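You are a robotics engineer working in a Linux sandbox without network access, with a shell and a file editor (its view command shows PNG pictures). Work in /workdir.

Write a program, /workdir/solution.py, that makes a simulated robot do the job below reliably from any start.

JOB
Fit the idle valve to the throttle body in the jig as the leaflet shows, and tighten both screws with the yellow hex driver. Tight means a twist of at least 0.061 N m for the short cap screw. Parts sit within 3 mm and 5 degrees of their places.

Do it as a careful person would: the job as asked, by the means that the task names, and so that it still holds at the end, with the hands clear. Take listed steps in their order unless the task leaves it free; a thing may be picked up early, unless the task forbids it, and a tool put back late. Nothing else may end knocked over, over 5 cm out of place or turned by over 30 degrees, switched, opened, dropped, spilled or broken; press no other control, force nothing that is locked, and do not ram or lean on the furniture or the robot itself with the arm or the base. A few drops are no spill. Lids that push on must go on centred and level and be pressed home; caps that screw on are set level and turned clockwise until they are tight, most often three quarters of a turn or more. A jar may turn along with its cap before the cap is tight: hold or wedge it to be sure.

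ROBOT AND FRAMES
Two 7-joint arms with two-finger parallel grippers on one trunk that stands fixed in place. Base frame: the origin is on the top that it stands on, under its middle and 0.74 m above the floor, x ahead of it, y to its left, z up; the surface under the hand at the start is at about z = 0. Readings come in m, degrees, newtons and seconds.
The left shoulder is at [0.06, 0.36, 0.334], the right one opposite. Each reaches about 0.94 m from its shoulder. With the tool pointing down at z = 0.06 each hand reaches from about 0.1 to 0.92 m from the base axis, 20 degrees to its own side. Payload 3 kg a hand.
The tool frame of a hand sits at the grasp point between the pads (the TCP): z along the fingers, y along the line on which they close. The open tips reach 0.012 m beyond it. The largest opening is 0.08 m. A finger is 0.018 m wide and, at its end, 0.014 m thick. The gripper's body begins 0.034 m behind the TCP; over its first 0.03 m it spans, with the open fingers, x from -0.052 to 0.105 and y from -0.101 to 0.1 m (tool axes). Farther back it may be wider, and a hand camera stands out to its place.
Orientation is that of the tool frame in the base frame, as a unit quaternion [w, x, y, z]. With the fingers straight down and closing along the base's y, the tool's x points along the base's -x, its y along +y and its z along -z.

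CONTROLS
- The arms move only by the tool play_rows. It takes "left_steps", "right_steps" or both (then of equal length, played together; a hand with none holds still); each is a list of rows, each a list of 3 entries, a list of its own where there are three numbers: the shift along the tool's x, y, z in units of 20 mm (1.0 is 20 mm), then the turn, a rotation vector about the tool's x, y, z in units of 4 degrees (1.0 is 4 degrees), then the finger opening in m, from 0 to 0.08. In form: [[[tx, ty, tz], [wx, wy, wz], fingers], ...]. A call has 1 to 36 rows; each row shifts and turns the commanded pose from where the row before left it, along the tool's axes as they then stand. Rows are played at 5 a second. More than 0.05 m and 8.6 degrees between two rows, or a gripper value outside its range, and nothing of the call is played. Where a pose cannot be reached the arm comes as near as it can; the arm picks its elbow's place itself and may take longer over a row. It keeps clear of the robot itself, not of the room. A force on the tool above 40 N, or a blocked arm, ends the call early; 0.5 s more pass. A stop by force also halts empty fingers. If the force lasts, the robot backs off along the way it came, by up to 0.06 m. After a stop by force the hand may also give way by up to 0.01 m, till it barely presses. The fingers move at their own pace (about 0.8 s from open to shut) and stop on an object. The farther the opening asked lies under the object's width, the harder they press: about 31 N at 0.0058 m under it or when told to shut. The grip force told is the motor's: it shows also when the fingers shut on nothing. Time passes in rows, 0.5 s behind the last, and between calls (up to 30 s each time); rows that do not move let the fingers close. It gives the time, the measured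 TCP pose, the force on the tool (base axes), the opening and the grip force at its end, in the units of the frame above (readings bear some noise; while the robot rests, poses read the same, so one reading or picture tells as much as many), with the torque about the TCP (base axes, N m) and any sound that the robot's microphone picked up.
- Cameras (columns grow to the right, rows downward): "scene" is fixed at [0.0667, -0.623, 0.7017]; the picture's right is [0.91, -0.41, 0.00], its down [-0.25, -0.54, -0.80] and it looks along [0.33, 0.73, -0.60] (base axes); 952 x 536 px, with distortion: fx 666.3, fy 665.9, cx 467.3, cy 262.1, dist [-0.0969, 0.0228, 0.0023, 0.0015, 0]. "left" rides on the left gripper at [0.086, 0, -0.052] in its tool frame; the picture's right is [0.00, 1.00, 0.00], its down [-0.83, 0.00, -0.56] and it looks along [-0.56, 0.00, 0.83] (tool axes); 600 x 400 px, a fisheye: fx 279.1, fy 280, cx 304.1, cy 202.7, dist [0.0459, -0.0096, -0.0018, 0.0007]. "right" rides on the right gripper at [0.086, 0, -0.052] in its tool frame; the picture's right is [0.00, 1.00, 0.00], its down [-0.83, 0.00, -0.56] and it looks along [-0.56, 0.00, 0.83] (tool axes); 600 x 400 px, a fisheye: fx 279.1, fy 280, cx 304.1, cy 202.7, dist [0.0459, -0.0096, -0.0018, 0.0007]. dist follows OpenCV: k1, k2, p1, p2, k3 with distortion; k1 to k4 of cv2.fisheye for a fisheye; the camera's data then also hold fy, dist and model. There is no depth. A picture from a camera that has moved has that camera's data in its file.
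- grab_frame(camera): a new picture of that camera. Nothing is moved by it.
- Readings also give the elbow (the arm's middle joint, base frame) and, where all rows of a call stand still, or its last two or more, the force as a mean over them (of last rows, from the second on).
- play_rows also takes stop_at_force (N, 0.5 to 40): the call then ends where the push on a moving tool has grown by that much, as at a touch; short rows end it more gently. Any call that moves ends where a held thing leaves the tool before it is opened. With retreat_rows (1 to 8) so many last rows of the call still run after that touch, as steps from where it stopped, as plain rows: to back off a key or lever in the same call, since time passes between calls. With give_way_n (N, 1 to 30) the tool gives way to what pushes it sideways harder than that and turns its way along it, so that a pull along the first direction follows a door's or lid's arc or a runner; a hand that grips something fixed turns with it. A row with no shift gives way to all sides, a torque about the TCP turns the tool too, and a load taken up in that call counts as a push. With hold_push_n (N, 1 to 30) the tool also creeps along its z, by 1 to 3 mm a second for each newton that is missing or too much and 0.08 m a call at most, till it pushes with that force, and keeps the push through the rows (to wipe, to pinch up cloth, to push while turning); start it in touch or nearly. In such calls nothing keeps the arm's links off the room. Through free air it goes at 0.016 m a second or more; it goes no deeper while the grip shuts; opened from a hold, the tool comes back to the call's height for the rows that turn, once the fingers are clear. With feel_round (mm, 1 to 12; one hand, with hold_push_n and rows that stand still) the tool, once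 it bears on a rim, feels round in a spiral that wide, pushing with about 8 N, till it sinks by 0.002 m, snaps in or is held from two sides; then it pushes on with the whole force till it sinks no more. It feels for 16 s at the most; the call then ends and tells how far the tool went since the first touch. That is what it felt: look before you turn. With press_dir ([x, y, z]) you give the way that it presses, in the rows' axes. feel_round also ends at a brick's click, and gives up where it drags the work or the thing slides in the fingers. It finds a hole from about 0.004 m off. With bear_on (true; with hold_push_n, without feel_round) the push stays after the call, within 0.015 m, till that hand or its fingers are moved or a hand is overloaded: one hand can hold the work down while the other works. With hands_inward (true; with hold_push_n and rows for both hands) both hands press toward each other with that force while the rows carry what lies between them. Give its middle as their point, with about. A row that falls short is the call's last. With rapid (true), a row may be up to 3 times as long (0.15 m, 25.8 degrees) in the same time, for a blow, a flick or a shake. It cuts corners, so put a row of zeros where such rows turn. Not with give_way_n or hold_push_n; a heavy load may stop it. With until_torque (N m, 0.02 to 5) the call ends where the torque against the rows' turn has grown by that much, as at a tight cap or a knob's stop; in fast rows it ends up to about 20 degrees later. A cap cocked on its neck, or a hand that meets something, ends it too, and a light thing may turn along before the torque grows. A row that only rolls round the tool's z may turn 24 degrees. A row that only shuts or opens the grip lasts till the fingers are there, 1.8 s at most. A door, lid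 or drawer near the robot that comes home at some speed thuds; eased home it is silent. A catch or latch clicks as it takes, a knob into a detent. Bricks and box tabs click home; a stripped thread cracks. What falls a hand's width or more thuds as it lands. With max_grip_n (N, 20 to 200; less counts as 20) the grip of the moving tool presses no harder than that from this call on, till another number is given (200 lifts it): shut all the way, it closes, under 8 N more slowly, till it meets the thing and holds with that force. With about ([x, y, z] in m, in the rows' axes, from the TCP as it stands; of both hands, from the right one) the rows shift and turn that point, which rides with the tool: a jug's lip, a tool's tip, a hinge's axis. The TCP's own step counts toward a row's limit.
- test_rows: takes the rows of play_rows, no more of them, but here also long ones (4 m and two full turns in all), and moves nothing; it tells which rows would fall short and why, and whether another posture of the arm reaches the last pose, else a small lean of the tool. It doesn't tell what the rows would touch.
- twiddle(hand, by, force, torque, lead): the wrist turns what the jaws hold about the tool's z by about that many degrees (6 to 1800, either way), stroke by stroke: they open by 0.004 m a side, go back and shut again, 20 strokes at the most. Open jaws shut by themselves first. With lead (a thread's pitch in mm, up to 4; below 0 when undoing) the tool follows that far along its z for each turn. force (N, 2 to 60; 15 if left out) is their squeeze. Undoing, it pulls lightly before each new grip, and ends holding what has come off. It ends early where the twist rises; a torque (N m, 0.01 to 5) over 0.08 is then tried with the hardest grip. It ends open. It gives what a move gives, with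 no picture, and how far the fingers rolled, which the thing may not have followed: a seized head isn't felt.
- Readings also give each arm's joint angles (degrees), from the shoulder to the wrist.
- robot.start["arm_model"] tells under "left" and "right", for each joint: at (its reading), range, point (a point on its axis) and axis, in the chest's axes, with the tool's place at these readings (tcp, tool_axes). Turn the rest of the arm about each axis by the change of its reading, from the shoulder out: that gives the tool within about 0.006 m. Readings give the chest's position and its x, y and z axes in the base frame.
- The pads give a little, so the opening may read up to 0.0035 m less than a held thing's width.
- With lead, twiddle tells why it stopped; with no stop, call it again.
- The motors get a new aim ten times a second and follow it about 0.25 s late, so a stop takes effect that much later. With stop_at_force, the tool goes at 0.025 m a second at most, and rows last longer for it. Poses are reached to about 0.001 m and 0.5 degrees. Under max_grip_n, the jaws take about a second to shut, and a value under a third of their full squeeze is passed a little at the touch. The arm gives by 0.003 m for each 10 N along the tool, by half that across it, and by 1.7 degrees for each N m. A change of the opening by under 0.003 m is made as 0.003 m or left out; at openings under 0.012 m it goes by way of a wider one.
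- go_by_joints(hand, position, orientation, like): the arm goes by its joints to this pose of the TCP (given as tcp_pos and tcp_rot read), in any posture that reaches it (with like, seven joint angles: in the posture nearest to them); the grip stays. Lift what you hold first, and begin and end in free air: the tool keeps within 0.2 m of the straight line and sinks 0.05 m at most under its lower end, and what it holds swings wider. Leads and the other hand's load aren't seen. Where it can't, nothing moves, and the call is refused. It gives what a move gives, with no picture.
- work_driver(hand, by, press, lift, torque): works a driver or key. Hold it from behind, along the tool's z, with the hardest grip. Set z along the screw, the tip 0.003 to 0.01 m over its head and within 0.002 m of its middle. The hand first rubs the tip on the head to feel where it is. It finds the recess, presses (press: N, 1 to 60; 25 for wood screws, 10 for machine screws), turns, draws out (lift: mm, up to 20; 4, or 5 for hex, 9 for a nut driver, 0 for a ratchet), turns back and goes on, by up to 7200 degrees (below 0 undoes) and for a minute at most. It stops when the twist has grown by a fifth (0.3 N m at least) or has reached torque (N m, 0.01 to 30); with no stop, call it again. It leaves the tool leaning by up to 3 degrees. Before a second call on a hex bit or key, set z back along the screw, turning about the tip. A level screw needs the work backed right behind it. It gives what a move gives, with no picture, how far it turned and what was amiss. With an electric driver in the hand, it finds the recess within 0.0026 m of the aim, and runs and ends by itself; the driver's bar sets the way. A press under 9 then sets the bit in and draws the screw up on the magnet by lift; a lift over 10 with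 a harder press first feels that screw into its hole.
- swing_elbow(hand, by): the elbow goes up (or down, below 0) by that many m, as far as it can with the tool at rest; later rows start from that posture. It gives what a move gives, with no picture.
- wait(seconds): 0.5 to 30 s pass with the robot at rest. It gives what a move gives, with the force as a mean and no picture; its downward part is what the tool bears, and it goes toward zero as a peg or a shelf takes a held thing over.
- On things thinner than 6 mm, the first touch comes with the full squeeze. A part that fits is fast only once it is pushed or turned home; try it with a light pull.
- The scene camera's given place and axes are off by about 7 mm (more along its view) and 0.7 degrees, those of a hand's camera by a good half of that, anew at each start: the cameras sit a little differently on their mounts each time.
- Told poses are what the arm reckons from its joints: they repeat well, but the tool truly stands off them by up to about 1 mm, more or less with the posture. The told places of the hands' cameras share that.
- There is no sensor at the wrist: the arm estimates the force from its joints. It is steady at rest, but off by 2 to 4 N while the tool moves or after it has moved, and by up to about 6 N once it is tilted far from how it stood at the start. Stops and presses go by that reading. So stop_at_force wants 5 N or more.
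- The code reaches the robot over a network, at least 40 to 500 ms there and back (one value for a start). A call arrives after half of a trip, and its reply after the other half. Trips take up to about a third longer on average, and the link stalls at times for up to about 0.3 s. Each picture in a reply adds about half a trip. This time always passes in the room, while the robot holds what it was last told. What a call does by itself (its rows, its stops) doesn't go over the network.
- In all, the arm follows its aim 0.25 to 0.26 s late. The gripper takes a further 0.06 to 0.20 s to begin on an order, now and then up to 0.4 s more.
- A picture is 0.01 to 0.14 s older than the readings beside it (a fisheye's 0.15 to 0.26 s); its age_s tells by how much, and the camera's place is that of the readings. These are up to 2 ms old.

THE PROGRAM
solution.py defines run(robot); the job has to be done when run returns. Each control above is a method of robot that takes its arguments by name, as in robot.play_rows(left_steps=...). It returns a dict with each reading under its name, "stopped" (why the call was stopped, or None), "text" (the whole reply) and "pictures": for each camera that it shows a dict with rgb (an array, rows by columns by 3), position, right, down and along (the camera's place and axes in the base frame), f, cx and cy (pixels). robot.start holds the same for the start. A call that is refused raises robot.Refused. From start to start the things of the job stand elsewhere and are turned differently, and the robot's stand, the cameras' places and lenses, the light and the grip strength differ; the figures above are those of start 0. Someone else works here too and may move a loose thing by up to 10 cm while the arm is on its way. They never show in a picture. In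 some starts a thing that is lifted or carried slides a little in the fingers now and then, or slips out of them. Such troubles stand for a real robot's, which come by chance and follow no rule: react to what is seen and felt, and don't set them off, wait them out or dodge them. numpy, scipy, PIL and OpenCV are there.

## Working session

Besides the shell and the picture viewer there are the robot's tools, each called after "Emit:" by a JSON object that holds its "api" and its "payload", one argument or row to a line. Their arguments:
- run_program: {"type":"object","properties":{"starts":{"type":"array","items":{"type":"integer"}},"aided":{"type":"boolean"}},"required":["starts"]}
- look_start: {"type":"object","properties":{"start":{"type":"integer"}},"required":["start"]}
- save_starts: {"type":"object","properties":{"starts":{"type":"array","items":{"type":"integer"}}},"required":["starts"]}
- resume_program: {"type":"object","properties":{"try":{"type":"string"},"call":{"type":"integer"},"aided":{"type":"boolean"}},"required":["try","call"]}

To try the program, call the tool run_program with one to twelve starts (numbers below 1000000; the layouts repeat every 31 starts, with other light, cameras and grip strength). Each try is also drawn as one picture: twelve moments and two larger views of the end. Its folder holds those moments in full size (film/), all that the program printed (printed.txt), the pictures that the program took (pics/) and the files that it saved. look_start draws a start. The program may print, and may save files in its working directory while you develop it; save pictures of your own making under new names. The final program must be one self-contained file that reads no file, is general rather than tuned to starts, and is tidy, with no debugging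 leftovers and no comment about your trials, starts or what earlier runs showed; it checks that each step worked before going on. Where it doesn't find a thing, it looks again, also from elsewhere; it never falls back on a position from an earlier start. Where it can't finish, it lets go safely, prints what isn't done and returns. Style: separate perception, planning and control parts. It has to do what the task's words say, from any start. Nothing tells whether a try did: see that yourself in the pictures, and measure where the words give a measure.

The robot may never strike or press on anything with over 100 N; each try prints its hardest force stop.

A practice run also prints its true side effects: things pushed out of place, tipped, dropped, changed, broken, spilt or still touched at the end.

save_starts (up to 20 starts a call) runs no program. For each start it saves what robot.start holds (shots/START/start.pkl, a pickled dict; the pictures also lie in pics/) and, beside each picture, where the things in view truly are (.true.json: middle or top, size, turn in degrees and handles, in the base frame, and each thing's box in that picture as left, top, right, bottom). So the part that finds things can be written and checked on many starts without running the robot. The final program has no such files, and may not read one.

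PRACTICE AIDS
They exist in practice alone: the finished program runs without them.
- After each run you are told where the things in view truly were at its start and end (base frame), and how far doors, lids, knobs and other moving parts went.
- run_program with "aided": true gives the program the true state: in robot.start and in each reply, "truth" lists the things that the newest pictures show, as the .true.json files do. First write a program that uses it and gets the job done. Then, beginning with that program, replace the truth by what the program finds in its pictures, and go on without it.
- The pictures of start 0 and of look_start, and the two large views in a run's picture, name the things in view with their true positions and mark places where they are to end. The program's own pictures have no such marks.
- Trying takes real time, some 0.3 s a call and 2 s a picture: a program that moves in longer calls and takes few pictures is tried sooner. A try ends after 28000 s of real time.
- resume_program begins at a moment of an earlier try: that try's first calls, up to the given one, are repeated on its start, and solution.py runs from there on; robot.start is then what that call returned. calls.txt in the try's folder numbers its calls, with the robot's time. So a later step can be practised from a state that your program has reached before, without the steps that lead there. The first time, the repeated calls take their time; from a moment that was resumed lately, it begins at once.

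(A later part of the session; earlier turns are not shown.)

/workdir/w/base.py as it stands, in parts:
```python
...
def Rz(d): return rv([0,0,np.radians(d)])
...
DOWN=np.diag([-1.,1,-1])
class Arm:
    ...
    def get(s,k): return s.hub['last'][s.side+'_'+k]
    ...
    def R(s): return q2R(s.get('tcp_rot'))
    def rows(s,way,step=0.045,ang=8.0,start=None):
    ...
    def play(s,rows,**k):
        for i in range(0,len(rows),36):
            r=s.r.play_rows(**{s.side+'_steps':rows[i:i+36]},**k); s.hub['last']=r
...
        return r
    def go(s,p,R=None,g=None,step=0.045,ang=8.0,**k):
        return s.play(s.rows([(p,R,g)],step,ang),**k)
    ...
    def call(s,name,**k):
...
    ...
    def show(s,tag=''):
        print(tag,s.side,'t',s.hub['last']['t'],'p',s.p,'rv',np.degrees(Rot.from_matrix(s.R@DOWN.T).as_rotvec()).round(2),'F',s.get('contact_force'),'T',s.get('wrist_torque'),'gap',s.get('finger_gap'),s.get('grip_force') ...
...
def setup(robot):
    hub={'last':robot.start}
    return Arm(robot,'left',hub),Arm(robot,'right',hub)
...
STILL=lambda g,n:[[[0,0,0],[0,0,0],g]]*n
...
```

```bash
cd /workdir && cat w/base.py && cat w/e9.py && ls runs w
```

```text
import numpy as np, cv2, pickle, json, time
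from scipy.spatial.transform import Rotation as Rot
np.set_printoptions(precision=4, suppress=True, linewidth=160)
def q2R(q): return Rot.from_quat([q[1],q[2],q[3],q[0]]).as_matrix()
def R2q(R):
    x,y,z,w=Rot.from_matrix(R).as_quat(); return [w,x,y,z]
def rv(v): return Rot.from_rotvec(v).as_matrix()
def Rz(d): return rv([0,0,np.radians(d)])
def Ry(d): return rv([0,np.radians(d),0])
def Rx(d): return rv([np.radians(d),0,0])
DOWN=np.diag([-1.,1,-1])
class Arm:
    def __init__(s,robot,side,hub):
        s.r=robot; s.side=side; s.hub=hub; s.open=hub['last'][side+'_finger_gap']; s.open=min(s.open,0.08); s.n=0; s.cmd=(s.p,s.R)
    def get(s,k): return s.hub['last'][s.side+'_'+k]
    @property
    def p(s): return np.array(s.get('tcp_pos'))
    @property
    def R(s): return q2R(s.get('tcp_rot'))
    def rows(s,way,step=0.045,ang=8.0,start=None):
        p,R=start or s.cmd; out=[]
        for w in way:
            p1,R1=np.array(w[0],float),(w[1] if w[1] is not None else R); g=w[2] if len(w)>2 and w[2] is not None else s.open
            d=p1-p; a=Rot.from_matrix(R.T@R1).as_rotvec()
            n=max(1,int(np.ceil(np.linalg.norm(d)/step)),int(np.ceil(np.degrees(np.linalg.norm(a))/ang)))
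            for i in range(n):
                out.append([(R.T@d/n/0.02).tolist(),(np.degrees(a)/n/4).tolist(),float(g)])
                R=R@rv(a/n)
            p=p1; s.open=g
        s.cmd=(p,R)
        return out
    def play(s,rows,**k):
        for i in range(0,len(rows),36):
            r=s.r.play_rows(**{s.side+'_steps':rows[i:i+36]},**k); s.hub['last']=r
            if r['stopped']: 'as was asked' in r['stopped'] or print('STOP',r['stopped'][:110]); s.cmd=(s.p,s.R); break
        return r
    def go(s,p,R=None,g=None,step=0.045,ang=8.0,**k):
        return s.play(s.rows([(p,R,g)],step,ang),**k)
    def grip(s,g,**k):
        s.open=g; return s.play([[[0,0,0],[0,0,0],g]],**k)
    def call(s,name,**k):
        r=getattr(s.r,name)(**k); s.hub['last']=r; s.cmd=(s.p,s.R); return r
    def snap(s,name,cam=None):
        r=s.r.grab_frame(camera=cam or s.side)
        pic=dict(r['pictures'][cam or s.side]); pic['tcp']=s.p; pic['R']=s.R; pic['truth']=r.get('truth'); pic['gap']=s.get('finger_gap')
        pickle.dump(pic,open(name+'.pkl','wb'))
        return pic
    def show(s,tag=''):
        print(tag,s.side,'t',s.hub['last']['t'],'p',s.p,'rv',np.degrees(Rot.from_matrix(s.R@DOWN.T).as_rotvec()).round(2),'F',s.get('contact_force'),'T',s.get('wrist_torque'),'gap',s.get('finger_gap'),s.get('grip_force'),'J',s.get('joint angles'))
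CAM=np.array([0.086,0,-0.052]); LOOK=np.array([-0.5627,0,0.8266])
def view_pose(target,dist,R): return np.array(target)-R@(CAM+LOOK*dist)
def setup(robot):
    hub={'last':robot.start}
    return Arm(robot,'left',hub),Arm(robot,'right',hub)
def look(eye,target,up=(0,0,1)):
    a=np.array(target,float)-eye; a/=np.linalg.norm(a)
    d=np.array(up,float)-a*(a@np.array(up,float)); d/=np.linalg.norm(d)
    r=np.cross(d,a)
    Rc=np.array([[0,1,0],[-0.8266,0,-0.5627],[-0.5627,0,0.8266]]).T
    R=np.column_stack([r,d,a])@Rc.T
    return np.array(eye)-R@CAM,R
def T(robot,name): return [t for t in robot.start['truth'] if t['name']==name]

def short(r): print('   >>',[l for l in r['text'].split('\n') if not any(k in l for k in('_tcp','_force','_torque','_gap','angles','_elbow','chest','t: 1','t: 2','allow','mean force','stopped in row'))])
STILL=lambda g,n:[[[0,0,0],[0,0,0],g]]*n
Z=np.array([0,0,1.])
def tr(A,name): print('   truth',[(t['centre'],t['tilt'],t['yaw']) for t in A.r.grab_frame(camera=A.side)['truth'] if name in t['name']])
def st(Rr):
    t=Rr.r.grab_frame(camera='right')['truth']; return [(x['centre'],x['tilt'],x['yaw']) for x in t if ('screw' in x['name'] and x['centre'][2]>.05) or 'driver' in x['name']]
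def yaw(R): return np.degrees(np.arctan2(R[1,1],R[0,1]))-90
def run(robot):
    L,Rr=setup(robot); Rr.open=0
    p=np.array([0.3602,-0.1508,0.2485])
    Rr.go(p,Rz(42)@DOWN); y0=162
    Rr.go(p,Rz(y0)@DOWN); Rr.show('start'); z=0.2440
    for i in range(12):
        Rr.go([p[0],p[1],z],Rz(y0)@DOWN); T0=Rr.get('wrist_torque')[2]
        r=Rr.play(STILL(0,3)+[[[0,0,0],[0,0,6.0],0]]*10,hold_push_n=7,until_torque=0.12); short(r)
        print(i,r['t'],Rr.p,round(yaw(Rr.R)),Rr.get('contact_force'),T0,Rr.get('wrist_torque')[2],Rr.get('joint angles')[6],st(Rr))
        if r['stopped']: break
        z=Rr.p[2]+0.002; Rr.cmd=(Rr.p,Rr.R)
        Rr.go([p[0],p[1],z+0.004]); Rr.play([[[0,0,0],[0,0,-6.0],0]]*10); Rr.cmd=(Rr.cmd[0],Rr.cmd[1]@Rz(-240))
    for i in range(14):
        r=Rr.play([[[0,0,0],[0,0,0.5],0]]+STILL(0,2)); short(r)
        print(i,Rr.p,round(yaw(Rr.R),1),Rr.get('contact_force'),Rr.get('wrist_torque')[2],Rr.get('finger_gap'),st(Rr))
runs:
002_start1
004_start0
005_start16
006_start16
007_start47
008_start47
009_start45
009_start52
010_start47
011_start47
012_start47
013_start47
014_start47
015_start47

w:
X16.npy
X45left.npy
X45right.npy
X52left.npy
X52right.npy
a.jpg
b.jpg
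ba.py
base.py
e1.py
e2.py
e3.py
e4.py
e5.py
e6.py
e7.py
e8.py
e9.py
list.py
m0.jpg
m1.jpg
m2.jpg
m3.jpg
mont.py
show.py
t1.py
t2.py
t3.py
t4.py
t5.py
tools.py
vis0.py
```

```bash
cd /workdir && cat w/vis0.py w/tools.py w/show.py w/ba.py
```

```text
from tools import *
from base import *
from scipy.optimize import least_squares
class Cam:
    def __init__(s,pic,X=np.zeros(6),use_tcp=False):
        s.pic=pic; s.rgb=pic['rgb']
        Rc=np.column_stack([pic['right'],pic['down'],pic['along']]); U,_,V=np.linalg.svd(Rc); s.R0=U@V; s.p0=np.array(pic['position'])
        if use_tcp:
            Rm=np.array([[0,1,0],[-0.8266,0,-0.5627],[-0.5627,0,0.8266]]).T
            s.p0=pic['tcp']+s.R0@Rm.T@CAM
        s.gray=cv2.GaussianBlur(cv2.cvtColor(s.rgb,cv2.COLOR_RGB2GRAY).astype(np.float32),(0,0),0.6)
        s.set(X)
    def set(s,X):
        s.R=s.R0@rv(X[3:6]); s.p=s.p0+s.R0@X[:3]
    def proj(s,P):
        q=(np.asarray(P)-s.p)@s.R; r=np.hypot(q[...,0],q[...,1])+1e-12; t=np.arctan2(r,q[...,2]); k=s.pic['dist']; t2=t*t
        td=t*(1+t2*(k[0]+t2*(k[1]+t2*(k[2]+t2*k[3]))))
        return np.stack([s.pic['f']*td*q[...,0]/r+s.pic['cx'],s.pic['fy']*td*q[...,1]/r+s.pic['cy']],-1)
    def ray(s,uv):
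        uv=np.asarray(uv,float); x=(uv[...,0]-s.pic['cx'])/s.pic['f']; y=(uv[...,1]-s.pic['cy'])/s.pic['fy']; td=np.hypot(x,y)+1e-12; t=td.copy(); k=s.pic['dist']
        for _ in range(8):
            t2=t*t; t=td/(1+t2*(k[0]+t2*(k[1]+t2*(k[2]+t2*k[3]))))
        return np.stack([np.sin(t)*x/td,np.sin(t)*y/td,np.cos(t)],-1)@s.R.T
    def plane(s,z,c,half,res):
        xs=c[0]+half[0]-res*np.arange(int(2*half[0]/res)); ys=c[1]+half[1]-res*np.arange(int(2*half[1]/res))
        P=np.stack([*np.meshgrid(xs,ys,indexing='ij'),np.full((len(xs),len(ys)),z)],-1)
        uv=s.proj(P).astype(np.float32)
        return cv2.remap(s.rgb,uv[...,0],uv[...,1],cv2.INTER_CUBIC)
def tri(cams,uvs):
    A=np.zeros((3,3));b=np.zeros(3)
    for c,u in zip(cams,uvs):
        d=c.ray(u); M=np.eye(3)-np.outer(d,d); A+=M;b+=M@c.p
    return np.linalg.solve(A,b)
def circ(c,r,n):
    a=np.arange(n)*2*np.pi/n; N=np.stack([np.cos(a),np.sin(a),0*a],1); return np.array(c)+r*N,N
def search(cam,P,N,pol,span):
    u=cam.proj(P); T=np.cross(N,[0,0,1.]); t=cam.proj(P+T*1e-4)-u; t/=np.linalg.norm(t,axis=1,keepdims=True)
    n=np.stack([-t[:,1],t[:,0]],1); o=cam.proj(P+N*1e-4)-u; n*=np.sign((n*o).sum(1))[:,None]
    s=np.arange(-span-1,span+1.01,0.25); pts=(u[:,None]+n[:,None]*s[None,:,None]).astype(np.float32)
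    pr=cv2.remap(cam.gray,pts[...,0],pts[...,1],cv2.INTER_CUBIC)
    g=(pr[:,4:]-pr[:,:-4])*pol[:,None]; ss=s[2:-2]
    k=g[:,1:-1].argmax(1)+1; i=np.arange(len(k)); a,b,c=g[i,k-1],g[i,k],g[i,k+1]
    d=ss[k]+0.25*np.clip(0.5*(a-c)/(a-2*b+c-1e-9),-1,1)
    return u+n*d[:,None],n,b
def grid(im,half,res,step=0.01,gain=1.3):
    im=np.clip(np.ascontiguousarray(im).astype(float)*gain,0,255).astype(np.uint8)
    for k in range(-40,41):
        r=int(round((half[0]-k*step)/res)); q=int(round((half[1]-k*step)/res))
        cv2.line(im,(0,r),(8 if k%5 else 20,r),(255,255,0),1); cv2.line(im,(q,0),(q,8 if k%5 else 20),(255,255,0),1)
    return im
def cal(s,h,k): return Cam(load(f'../runs/009_start{s}/{h}{k:02d}.pkl'),np.load(f'X{s}{h}.npy'))
def seg(a,b,n,m=0.12):
    a=np.array(a,float);b=np.array(b,float); t=np.linspace(m,1-m,n)[:,None]; d=(b-a)/np.linalg.norm(b-a); return a+t*(b-a),np.tile(d,(n,1))
def cat(L): return np.vstack([l[0] for l in L]),np.vstack([l[1] for l in L])
def rectm(x0,x1,y0,y1,z,n=16):
    C=[(x0,y0,z),(x1,y0,z),(x1,y1,z),(x0,y1,z)]; return cat([seg(C[i],C[(i+1)%4],n) for i in range(4)])
def circt(c,r,n=32):
    P,N=circ(c,r,n); return P,np.cross([0,0,1.],N)
def csearch(cam,P,T,span):
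    if not hasattr(cam,'col'): cam.col=cv2.GaussianBlur(cam.rgb.astype(np.float32),(0,0),0.6)
    u=cam.proj(P); t=cam.proj(P+T*1e-4)-u; t/=np.linalg.norm(t,axis=1,keepdims=True); n=np.stack([-t[:,1],t[:,0]],1)
    s=np.arange(-span-1,span+1.01,0.25); pts=(u[:,None]+n[:,None]*s[None,:,None]).astype(np.float32)
    pr=cv2.remap(cam.col,pts[...,0],pts[...,1],cv2.INTER_CUBIC)
    g=np.linalg.norm(pr[:,4:]-pr[:,:-4],axis=2); ss=s[2:-2]
    k=g[:,1:-1].argmax(1)+1; i=np.arange(len(k)); a,b,c=g[i,k-1],g[i,k],g[i,k+1]
    d=ss[k]+0.25*np.clip(0.5*(a-c)/(a-2*b+c-1e-9),-1,1)
    ok=(u[:,1]<272)&(u[:,1]>5)&(np.hypot(u[:,0]-304,u[:,1]-202)<280)&(b>=a)&(b>=c)
    return u+n*d[:,None],n,b*ok
def gfit(cams,model,x,spans=(4,3,2,1.5,1.5)):
    x=np.array(x,float)
    for span in spans:
        P,T=model(x); obs=[csearch(c,P,T,span) for c in cams]
        def res(x):
            P=model(x)[0]; return np.concatenate([((c.proj(P)-u)*n).sum(1)*np.clip(g/25,0,1) for c,(u,n,g) in zip(cams,obs)])
        x=least_squares(res,x,loss='cauchy',f_scale=0.4,x_scale=1e-3).x
    return x
import pickle, numpy as np, cv2
def load(p): return pickle.load(open(p,'rb'))
def rect(pic,f=500,size=(900,700),rot=True):
    K=np.array([[pic['f'],0,pic['cx']],[0,pic['fy'],pic['cy']],[0,0,1]])
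    P=np.array([[f,0,size[0]/2],[0,f,size[1]/2],[0,0,1]])
    m1,m2=cv2.fisheye.initUndistortRectifyMap(K,np.array(pic['dist']),np.eye(3),P,size,cv2.CV_32FC1)
    im=cv2.remap(pic['rgb'][:,:,::-1],m1,m2,cv2.INTER_CUBIC)
    return im[::-1,::-1].copy() if rot else im
import sys
from tools import *
d=sys.argv[1]; N=sys.argv[2].split(','); x0,x1,y0,y1=map(int,sys.argv[3].split(',')) if len(sys.argv)>3 else (200,400,30,230); k=float(sys.argv[4]) if len(sys.argv)>4 else 2
ims=[np.clip(load(f'../runs/{d}/{n}.pkl')['rgb'][::-1,::-1,::-1][y0:y1,x0:x1]*1.5,0,255).astype(np.uint8) for n in N]
w=3 if len(ims)>4 else len(ims)
while len(ims)%w: ims.append(0*ims[0])
cv2.imwrite('a.jpg',cv2.resize(np.vstack([np.hstack(ims[i:i+w]) for i in range(0,len(ims),w)]),None,fx=k,fy=k,interpolation=cv2.INTER_CUBIC),[1,92])
from vis0 import *
import sys,glob
from scipy.sparse import lil_matrix
def feats(c):
    # features on a rectified top view, mapped back to pixels
    res=0.0005*(c.p[2]/0.28); d=c.R[:,2]; ctr=c.p+d*(-c.p[2]/d[2])*0.6; half=(0.26*c.p[2]/0.28,)*2
    im=c.plane(0.02,ctr,half,res); g=cv2.cvtColor(im,cv2.COLOR_RGB2GRAY)
    kp,de=cv2.SIFT_create(1500,contrastThreshold=0.02).detectAndCompute(g,None)
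    xy=np.array([k.pt for k in kp]); P=np.c_[ctr[0]+half[0]-res*xy[:,1],ctr[1]+half[1]-res*xy[:,0],np.full(len(xy),0.02)]
    uv=c.proj(P); ok=(uv[:,1]<270)&(uv[:,1]>5)&(np.hypot(uv[:,0]-304,uv[:,1]-202)<290)&(np.array([k.size for k in kp])*res<0.012)
    return uv[ok],de[ok]
def run(files):
    cams=[Cam(load(f)) for f in files]; F=[feats(c) for c in cams]; bf=cv2.BFMatcher(); M=[]
    for i in range(len(cams)):
        for j in range(i+1,len(cams)):
            m=[a for a,b in bf.knnMatch(F[i][1],F[j][1],k=2) if a.distance<0.7*b.distance]
            for a in m: M.append((i,j,*F[i][0][a.queryIdx],*F[j][0][a.trainIdx]))
    M=np.array(M); I=M[:,0].astype(int);Jx=M[:,1].astype(int)
    base=dict(cams[0].pic)
    def res(x,mode):
        c0=cams[0]; c0.pic=dict(base); 
        if mode>=1: c0.pic['f']+=x[6]*1e3; c0.pic['fy']+=x[6]*1e3; c0.pic['cx']+=x[7]*1e3; c0.pic['cy']+=x[8]*1e3
        c0.R=np.eye(3); a=c0.ray(M[:,2:4]); b=c0.ray(M[:,4:6])
        for c in cams: c.set(x[:6])
        R=np.array([c.R for c in cams]); p=np.array([c.p for c in cams])
        if mode>=2: p=p+x[9:].reshape(-1,3)
        a=np.einsum('nij,nj->ni',R[I],a); b=np.einsum('nij,nj->ni',R[Jx],b); t=p[Jx]-p[I]; t/=np.linalg.norm(t,axis=1,keepdims=True)
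        na=np.cross(t,a); nb=np.cross(t,b)
        e=(na*b).sum(1)/np.sqrt((na**2).sum(1)+(nb**2).sum(1))*279
        return np.r_[e,x[9:]/0.0005*0.5] if mode>=2 else e
    x=np.zeros(6)
    r=least_squares(res,x,args=(0,),loss='cauchy',f_scale=2,x_scale=1e-3); x=r.x
    k=np.abs(res(x,0))<2; M=M[k];I=I[k];Jx=Jx[k]
    for mode,n in((0,6),(1,9),(2,9+3*len(cams))):
        x=np.r_[x,np.zeros(n-len(x))]
        r=least_squares(res,x,args=(mode,),loss='cauchy',f_scale=0.4,x_scale=1e-3); x=r.x
        print(mode,len(M),'cost',round(r.cost,1),'med',np.median(np.abs(r.fun)).round(3),(x[:3]*1000).round(2),np.degrees(x[3:6]).round(2),(x[6:9]*1e3).round(2),(x[9:].reshape(-1,3).std(0)*1000).round(2) if mode==2 else '')
        if mode==0: X0=x.copy()
    return X0
for s in (45,52):
    for h in('left','right'):
        print(s,h); np.save(f'X{s}{h}.npy',run(sorted(glob.glob(f'../runs/009_start{s}/{h}*.pkl'))))
```

```bash
cd /workdir && cat runs/015_start47/printed.txt | cut -c1-400; ls runs/015_start47; tail -20 runs/011_start47/calls.txt | cut -c1-250; cat w/e8.py
```

```text
start right t 164.0 p [ 0.3599 -0.151   0.2482] rv [  0.    0.  161.7] F [-1.5, 0.4, -1.1] T [-0.02, -0.11, -0.1] gap 0.0266 20.7 J [41.5, -25.5, -7.0, 158.0, -4.1, 47.4, -123.7]
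STOP stopped in row 4 (right hand): the torque grew by the amount asked; the commanded pose is now the measured one
   >> []
0 166.6 [ 0.3609 -0.1515  0.2414] -199 [-0.2, -1.1, 1.0] -0.06 0.06 -122.8 [([0.36, -0.151, 0.108], 0, -53.0), ([0.36, -0.151, 0.192], 0, 161.0)]
   >> []
0 [ 0.361  -0.1516  0.2413] -201.5 [-2.0, -0.4, 0.8] 0.05 0.0266 [([0.36, -0.151, 0.108], 0, -53.0), ([0.36, -0.151, 0.192], 0, 159.0)]
   >> []
1 [ 0.361  -0.1516  0.2413] -203.4 [-2.4, 0.0, 0.8] -0.03 0.0266 [([0.36, -0.151, 0.108], 0, -53.0), ([0.36, -0.151, 0.192], 0, 157.0)]
   >> []
2 [ 0.3609 -0.1515  0.2413] -205.5 [-2.7, -0.5, 0.2] -0.03 0.0266 [([0.36, -0.151, 0.108], 0, -53.0), ([0.36, -0.151, 0.192], 0, 155.0)]
   >> []
3 [ 0.3609 -0.1515  0.2413] -207.3 [-2.3, -0.3, 0.3] 0.1 0.0266 [([0.36, -0.151, 0.108], 0, -53.0), ([0.36, -0.151, 0.192], 0, 153.0)]
   >> []
4 [ 0.3609 -0.1516  0.2413] -209.3 [-1.9, 1.4, -0.5] 0.03 0.0266 [([0.36, -0.151, 0.108], 0, -53.0), ([0.36, -0.151, 0.192], 0, 151.0)]
   >> []
5 [ 0.3609 -0.1516  0.2413] -211.6 [-1.3, -0.4, 0.5] 0.01 0.0266 [([0.36, -0.151, 0.108], 0, -54.0), ([0.36, -0.151, 0.192], 0, 149.0)]
   >> []
6 [ 0.3609 -0.1516  0.2413] -213.4 [-1.8, 0.3, -0.4] 0.11 0.0266 [([0.36, -0.151, 0.108], 0, -56.0), ([0.36, -0.151, 0.192], 0, 147.0)]
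   >> []
7 [ 0.3609 -0.1515  0.2413] -215.3 [-0.6, -0.3, -1.2] 0.03 0.0266 [([0.36, -0.151, 0.108], 0, -58.0), ([0.36, -0.151, 0.192], 0, 145.0)]
   >> []
8 [ 0.3609 -0.1515  0.2413] -217.7 [-3.3, -1.5, 0.6] 0.02 0.0266 [([0.36, -0.151, 0.108], 0, -60.0), ([0.36, -0.151, 0.192], 0, 142.0)]
   >> []
9 [ 0.3609 -0.1515  0.2413] -219.5 [0.2, -0.1, 0.5] 0.01 0.0266 [([0.36, -0.151, 0.108], 0, -62.0), ([0.36, -0.151, 0.192], 0, 141.0)]
   >> []
10 [ 0.3609 -0.1515  0.2413] -221.4 [-1.4, -1.4, 0.0] 0.16 0.0266 [([0.36, -0.151, 0.108], 0, -64.0), ([0.36, -0.151, 0.192], 0, 139.0)]
   >> []
11 [ 0.3608 -0.1515  0.2413] -223.6 [-1.7, 0.2, -0.5] 0.05 0.0266 [([0.36, -0.151, 0.108], 0, -66.0), ([0.36, -0.15, 0.192], 0, 136.0)]
   >> []
12 [ 0.3608 -0.1515  0.2413] -225.4 [-2.0, -0.7, 2.0] -0.06 0.0266 [([0.36, -0.151, 0.108], 0, -68.0), ([0.36, -0.15, 0.192], 0, 135.0)]
   >> []
13 [ 0.3608 -0.1515  0.2413] -227.3 [-0.8, -1.1, -0.3] 0.08 0.0266 [([0.36, -0.151, 0.108], 0, -70.0), ([0.36, -0.15, 0.192], 0, 133.0)]
calls.txt
film
film.png
pics
printed.txt
solution.py
87 141.1 s play_rows
88 144.3 s play_rows
89 144.5 s grab_frame
90 146.2 s play_rows
91 146.4 s grab_frame
92 148.7 s play_rows
93 148.9 s grab_frame
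94 150.6 s play_rows
95 151.9 s play_rows
96 152.2 s grab_frame
97 154.4 s play_rows
98 155.4 s play_rows
99 155.6 s grab_frame
100 156.0 s grab_frame
101 219.2 s work_driver
102 219.4 s grab_frame
103 219.8 s grab_frame
104 220.1 s grab_frame
105 221.8 s play_rows
106 222.1 s grab_frame
def run(robot):
    L,Rr=setup(robot)
    J=np.array([0.36,-0.175,0.0]); D=np.array([0.4,-0.435,0])
    L.go([0.35,0.1,0.3]); L.go([0.35,0.3,0.36],DOWN)
    R=Rz(-90)@DOWN
    Rr.go([0.4,-0.5,0.36],DOWN,0.05); Rr.go(D+Z*0.2,R); Rr.show('hover'); Rr.snap('d_hover'); Rr.go(D+Z*0.128,R,step=0.02); Rr.snap('d_open'); Rr.grip(0); Rr.show('grip'); Rr.snap('d_held')
    Rr.go(D+Z*0.19,R,step=0.02); Rr.go(D+Z*0.29,R); Rr.snap('d_air'); S=J+[0,0.024,0]
    Rr.go(S+Z*0.29,R); Rr.go(S+Z*(0.1185+0.124+0.005),R); Rr.show('over'); Rr.snap('d_over'); tr(Rr,'driver')
    for i in range(2):
        r=Rr.call('work_driver',hand='right',by=3600,press=10,lift=5,torque=0.09); print(r['text'][r['text'].find('right_tcp'):]); print([k for k in r]); Rr.snap(f'd_work{i}'); tr(Rr,'driver'); tr(Rr,'screw')
        if r['stopped']: break
    Rr.go(Rr.p+Z*0.04,step=0.01); Rr.snap('d_up')
```

```bash
cd /workdir && cat > w/e9.py <<'EOF'
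def st(Rr):
    t=Rr.r.grab_frame(camera='right')['truth']; return [(x['centre'],x['tilt'],x['yaw']) for x in t if ('screw' in x['name'] and x['centre'][2]>.05) or 'driver' in x['name']]
def yaw(R): return np.degrees(np.arctan2(R[1,1],R[0,1]))-90
def run(robot):
    L,Rr=setup(robot); Rr.open=0
    p=np.array([0.3602,-0.1508,0.2485])
    Rr.go(p,Rz(42)@DOWN); y0=162
    Rr.go(p,Rz(y0)@DOWN); Rr.show('start'); z=0.2440
    for i in range(12):
        Rr.go([p[0],p[1],z],Rz(y0)@DOWN); T0=Rr.get('wrist_torque')[2]
        r=Rr.play(STILL(0,3)+[[[0,0,0],[0,0,6.0],0]]*10,hold_push_n=7,until_torque=0.35); short(r)
        print(i,r['t'],Rr.p,round(yaw(Rr.R)),Rr.get('contact_force'),T0,Rr.get('wrist_torque')[2],Rr.get('joint angles')[6],st(Rr))
        if r['stopped']: break
        z=Rr.p[2]+0.002; Rr.cmd=(Rr.p,Rr.R)
        Rr.go([p[0],p[1],z+0.004]); Rr.play([[[0,0,0],[0,0,-6.0],0]]*10); Rr.cmd=(Rr.cmd[0],Rr.cmd[1]@Rz(-240))
    for i in range(4):
        r=Rr.call('wait',seconds=2); print(r['text'])
        print(i,Rr.p,round(yaw(Rr.R),1),Rr.get('contact_force'),Rr.get('wrist_torque')[2],Rr.get('finger_gap'),st(Rr))
EOF
cat w/base.py w/e9.py > solution.py
```

```text
(no output)
```

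Emit:
{"api": "resume_program", "payload": {
  "try": "011_start47",
  "call": 100,
  "aided": true
}}

```text
start 47: the program ran to its end; ended at 289 s after 70 calls; force stops 0; side effects: idle driver is still touched; picture: runs/016_start47/film.png
truly, at the start (base frame, m): valve slide middle [0.249, 0.115, 0.012], turned -99.0 degrees; stepper motor middle [0.383, 0.178, 0.03], turned 66.0 degrees; retaining plate middle [0.29, 0.025, 0.016], turned -90.0 degrees; short cap screw middle [0.229, -0.067, 0.003], turned 61.0 degrees; short cap screw middle [0.397, -0.302, 0.003], turned 69.0 degrees; small hex driver middle [0.4, -0.435, 0.08], turned -90.0 degrees; idle valve leaflet middle [0.608, -0.119, 0.133], turned -88.0 degrees
truly, at the end (base frame, m): stepper motor middle [0.36, -0.175, 0.117], turned 70.0 degrees; retaining plate middle [0.36, -0.175, 0.107], turned -89.0 degrees; short cap screw middle [0.36, -0.151, 0.105], turned 94.0 degrees; short cap screw middle [0.397, -0.302, 0.003], turned 69.0 degrees; small hex driver middle [0.359, -0.15, 0.195], turned 162.0 degrees; idle valve leaflet middle [0.608, -0.119, 0.133], turned -88.0 degrees
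 0.5821]
right_tcp_pos: [0.3598, -0.1506, 0.2427]
right_tcp_rot: [0.0, 0.987, -0.161, -0.003]
right_contact_force: [-0.8, 0.7, -0.9]
right_mean force: [-0.84, 0.55, -1.02]
right_wrist_torque: [-0.11, -0.04, 0.01]
right_finger_gap: 0.0266
right_grip_force: 21.2
right_joint angles: [46.1, -25.0, -11.9, 158.1, -6.6, 46.9, -121.6]
right_elbow: [0.0311, -0.415, 0.6551]
chest position: [-0.0001, -0.0001, 0.3339]
chest axes: [[1.0, 0.0, 0.0], [0.0, 1.0, 0.0], [0.0, 0.0, 1.0]]
1 [ 0.3598 -0.1506  0.2427] -198.5 [-0.8, 0.7, -0.9] 0.01 0.0266 [([0.36, -0.151, 0.105], 0, 94.0), ([0.359, -0.15, 0.195], 0, 162.0)]
t: 285.1
left_tcp_pos: [0.35, 0.299, 0.3586]
left_tcp_rot: [0.001, 0.001, 1.0, 0.0]
left_contact_force: [-1.8, 0.8, -0.6]
left_mean force: [-1.73, 0.75, -0.53]
left_wrist_torque: [-0.19, -0.23, -0.1]
left_finger_gap: 0.0162
left_grip_force: 0.1
left_joint angles: [-17.5, -53.6, 24.3, 155.7, 20.0, 76.0, -7.6]
left_elbow: [-0.13, 0.264, 0.5821]
right_tcp_pos: [0.3598, -0.1505, 0.2427]
right_tcp_rot: [0.0, 0.987, -0.161, -0.003]
right_contact_force: [-0.8, 0.5, -1.1]
right_mean force: [-0.78, 0.54, -1.03]
right_wrist_torque: [-0.08, -0.05, 0.02]
right_finger_gap: 0.0266
right_grip_force: 21.2
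right_joint angles: [46.1, -25.0, -11.9, 158.1, -6.6, 46.9, -121.6]
right_elbow: [0.0311, -0.415, 0.6551]
chest position: [-0.0001, -0.0001, 0.3339]
chest axes: [[1.0, 0.0, 0.0], [0.0, 1.0, 0.0], [0.0, 0.0, 1.0]]
2 [ 0.3598 -0.1505  0.2427] -198.5 [-0.8, 0.5, -1.1] 0.02 0.0266 [([0.36, -0.151, 0.105], 0, 94.0), ([0.359, -0.15, 0.195], 0, 162.0)]
t: 288.2
left_tcp_pos: [0.35, 0.299, 0.3586]
left_tcp_rot: [0.001, 0.001, 1.0, 0.0]
left_contact_force: [-1.8, 0.8, -0.5]
left_mean force: [-1.76, 0.78, -0.51]
left_wrist_torque: [-0.19, -0.23, -0.11]
left_finger_gap: 0.0162
left_grip_force: 0.0
left_joint angles: [-17.5, -53.6, 24.3, 155.7, 20.0, 76.0, -7.6]
left_elbow: [-0.13, 0.264, 0.5821]
right_tcp_pos: [0.3598, -0.1505, 0.2427]
right_tcp_rot: [0.0, 0.987, -0.161, -0.003]
right_contact_force: [-0.8, 0.5, -1.1]
right_mean force: [-0.78, 0.54, -1.01]
right_wrist_torque: [-0.09, -0.01, 0.03]
right_finger_gap: 0.0266
right_grip_force: 20.9
right_joint angles: [46.1, -25.0, -11.9, 158.1, -6.6, 46.9, -121.6]
right_elbow: [0.0311, -0.415, 0.6551]
chest position: [-0.0001, -0.0001, 0.3339]
chest axes: [[1.0, 0.0, 0.0], [0.0, 1.0, 0.0], [0.0, 0.0, 1.0]]
3 [ 0.3598 -0.1505  0.2427] -198.5 [-0.8, 0.5, -1.1] 0.03 0.0266 [([0.36, -0.151, 0.105], 0, 94.0), ([0.359, -0.15, 0.195], 0, 162.0)]
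```

```bash
cd /workdir && grep -E "^[0-9]+ |STOP|>>" runs/016_start47/printed.txt | cut -c1-300
```

```text
   >> []
0 169.2 [ 0.3609 -0.151   0.2406] -78 [-2.4, -0.7, 5.7] -0.06 -0.02 96.1 [([0.36, -0.151, 0.108], 0, 74.0), ([0.361, -0.151, 0.191], 0, -78.0)]
   >> []
1 178.5 [ 0.3602 -0.1501  0.2435] -78 [-0.4, 2.6, 6.3] 0.04 0.04 96.4 [([0.36, -0.151, 0.108], 0, 65.0), ([0.361, -0.15, 0.194], 1, -78.0)]
   >> []
2 187.8 [ 0.3607 -0.1515  0.2431] -78 [-3.2, 0.2, 7.3] 0.01 0.07 97.8 [([0.36, -0.151, 0.108], 0, 61.0), ([0.36, -0.151, 0.194], 1, -78.0)]
   >> []
3 197.3 [ 0.3594 -0.151   0.2395] -78 [-0.3, -1.1, 5.5] 0.08 0.09 98.3 [([0.36, -0.151, 0.107], 0, -104.0), ([0.36, -0.151, 0.191], 0, -78.0)]
   >> []
4 206.6 [ 0.3599 -0.1508  0.239 ] -77 [0.4, -1.8, 4.8] 0.08 -0.05 97.6 [([0.36, -0.151, 0.107], 0, 17.0), ([0.36, -0.151, 0.19], 0, -77.0)]
   >> []
5 215.9 [ 0.361  -0.1504  0.242 ] -78 [-0.5, 0.3, 6.5] 0.05 0.05 97.8 [([0.36, -0.151, 0.107], 0, 5.0), ([0.362, -0.15, 0.193], 1, -78.0)]
   >> []
6 225.2 [ 0.3606 -0.1503  0.2416] -78 [-0.6, 1.2, 5.9] 0.02 -0.01 98.2 [([0.36, -0.151, 0.107], 0, -30.0), ([0.361, -0.15, 0.193], 0, -78.0)]
   >> []
7 234.5 [ 0.3599 -0.1511  0.2402] -78 [-1.0, 1.9, 5.4] -0.01 0.07 98.5 [([0.36, -0.151, 0.107], 0, -128.0), ([0.36, -0.151, 0.192], 0, -78.0)]
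   >> []
8 243.8 [ 0.3597 -0.151   0.2378] -79 [-0.5, -1.3, 5.3] 0.07 -0.05 99.3 [([0.36, -0.151, 0.106], 0, 16.0), ([0.36, -0.151, 0.19], 0, -78.0)]
   >> []
9 253.1 [ 0.3605 -0.1507  0.2371] -77 [-0.1, -2.5, 6.3] -0.06 -0.07 98.0 [([0.36, -0.151, 0.106], 0, 137.0), ([0.36, -0.151, 0.189], 0, -77.0)]
   >> []
10 262.4 [ 0.3608 -0.1501  0.24  ] -78 [-0.4, 1.2, 7.7] -0.03 0.03 98.0 [([0.36, -0.151, 0.106], 0, 132.0), ([0.361, -0.15, 0.192], 1, -78.0)]
   >> []
11 271.9 [ 0.359  -0.1516  0.2398] -78 [-0.9, -1.6, 7.9] 0.06 0.1 98.2 [([0.36, -0.151, 0.105], 0, 94.0), ([0.359, -0.151, 0.192], 1, -78.0)]
0 [ 0.3598 -0.1505  0.2427] -198.5 [-0.9, 0.5, -1.0] 0.02 0.0266 [([0.36, -0.151, 0.105], 0, 94.0), ([0.359, -0.15, 0.195], 0, 162.0)]
1 [ 0.3598 -0.1506  0.2427] -198.5 [-0.8, 0.7, -0.9] 0.01 0.0266 [([0.36, -0.151, 0.105], 0, 94.0), ([0.359, -0.15, 0.195], 0, 162.0)]
2 [ 0.3598 -0.1505  0.2427] -198.5 [-0.8, 0.5, -1.1] 0.02 0.0266 [([0.36, -0.151, 0.105], 0, 94.0), ([0.359, -0.15, 0.195], 0, 162.0)]
3 [ 0.3598 -0.1505  0.2427] -198.5 [-0.8, 0.5, -1.1] 0.03 0.0266 [([0.36, -0.151, 0.105], 0, 94.0), ([0.359, -0.15, 0.195], 0, 162.0)]
```

```bash
cd /workdir && cat > w/e9.py <<'EOF'
def st(Rr):
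    t=Rr.r.grab_frame(camera='right')['truth']; return [(x['centre'],x['tilt'],x['yaw']) for x in t if ('screw' in x['name'] and x['centre'][2]>.05) or 'driver' in x['name']]
def yaw(R): return np.degrees(np.arctan2(R[1,1],R[0,1]))-90
def run(robot):
    L,Rr=setup(robot); Rr.open=0
    p=np.array([0.3602,-0.1508,0.2485])
    Rr.go(p,Rz(42)@DOWN); y0=162
    Rr.go(p,Rz(y0)@DOWN); Rr.show('start'); top=0.2433
    for i in range(12):
        for k in range(8):
            Rr.play(Rr.rows([([p[0],p[1],top-0.003],Rz(y0)@DOWN)],step=0.002)+STILL(0,3))
            print('  probe',k,Rr.p,round((Rr.p[2]-top)*1000,1),round(yaw(Rr.R),1),Rr.get('mean force'))
            if Rr.p[2]<top-0.0013: break
            Rr.go([p[0],p[1],top+0.003])
        T0=Rr.get('wrist_torque')[2]
        r=Rr.play([[[0,0,0],[0,0,248/11/4],0]]*11,hold_push_n=5,until_torque=0.3); short(r)
        print(i,r['t'],Rr.p,round(yaw(Rr.R)),Rr.get('contact_force'),T0,Rr.get('wrist_torque')[2],Rr.get('joint angles')[6],st(Rr))
        if r['stopped']: break
        top-=0.0008*240/360; Rr.cmd=(Rr.p,Rr.R)
        Rr.go([Rr.p[0],Rr.p[1],top+0.003],Rr.R@Rz(-8)); Rr.play([[[0,0,0],[0,0,-6.0],0]]*10); Rr.cmd=(Rr.cmd[0],Rr.cmd[1]@Rz(-240))
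        Rr.go([p[0],p[1],top+0.003],Rz(y0)@DOWN)
    for i in range(4):
        r=Rr.call('wait',seconds=2); 
        print(i,Rr.p,round(yaw(Rr.R),1),Rr.get('contact_force'),Rr.get('wrist_torque')[2],Rr.get('finger_gap'),st(Rr))
EOF
cat w/base.py w/e9.py > solution.py
```

```text
(no output)
```

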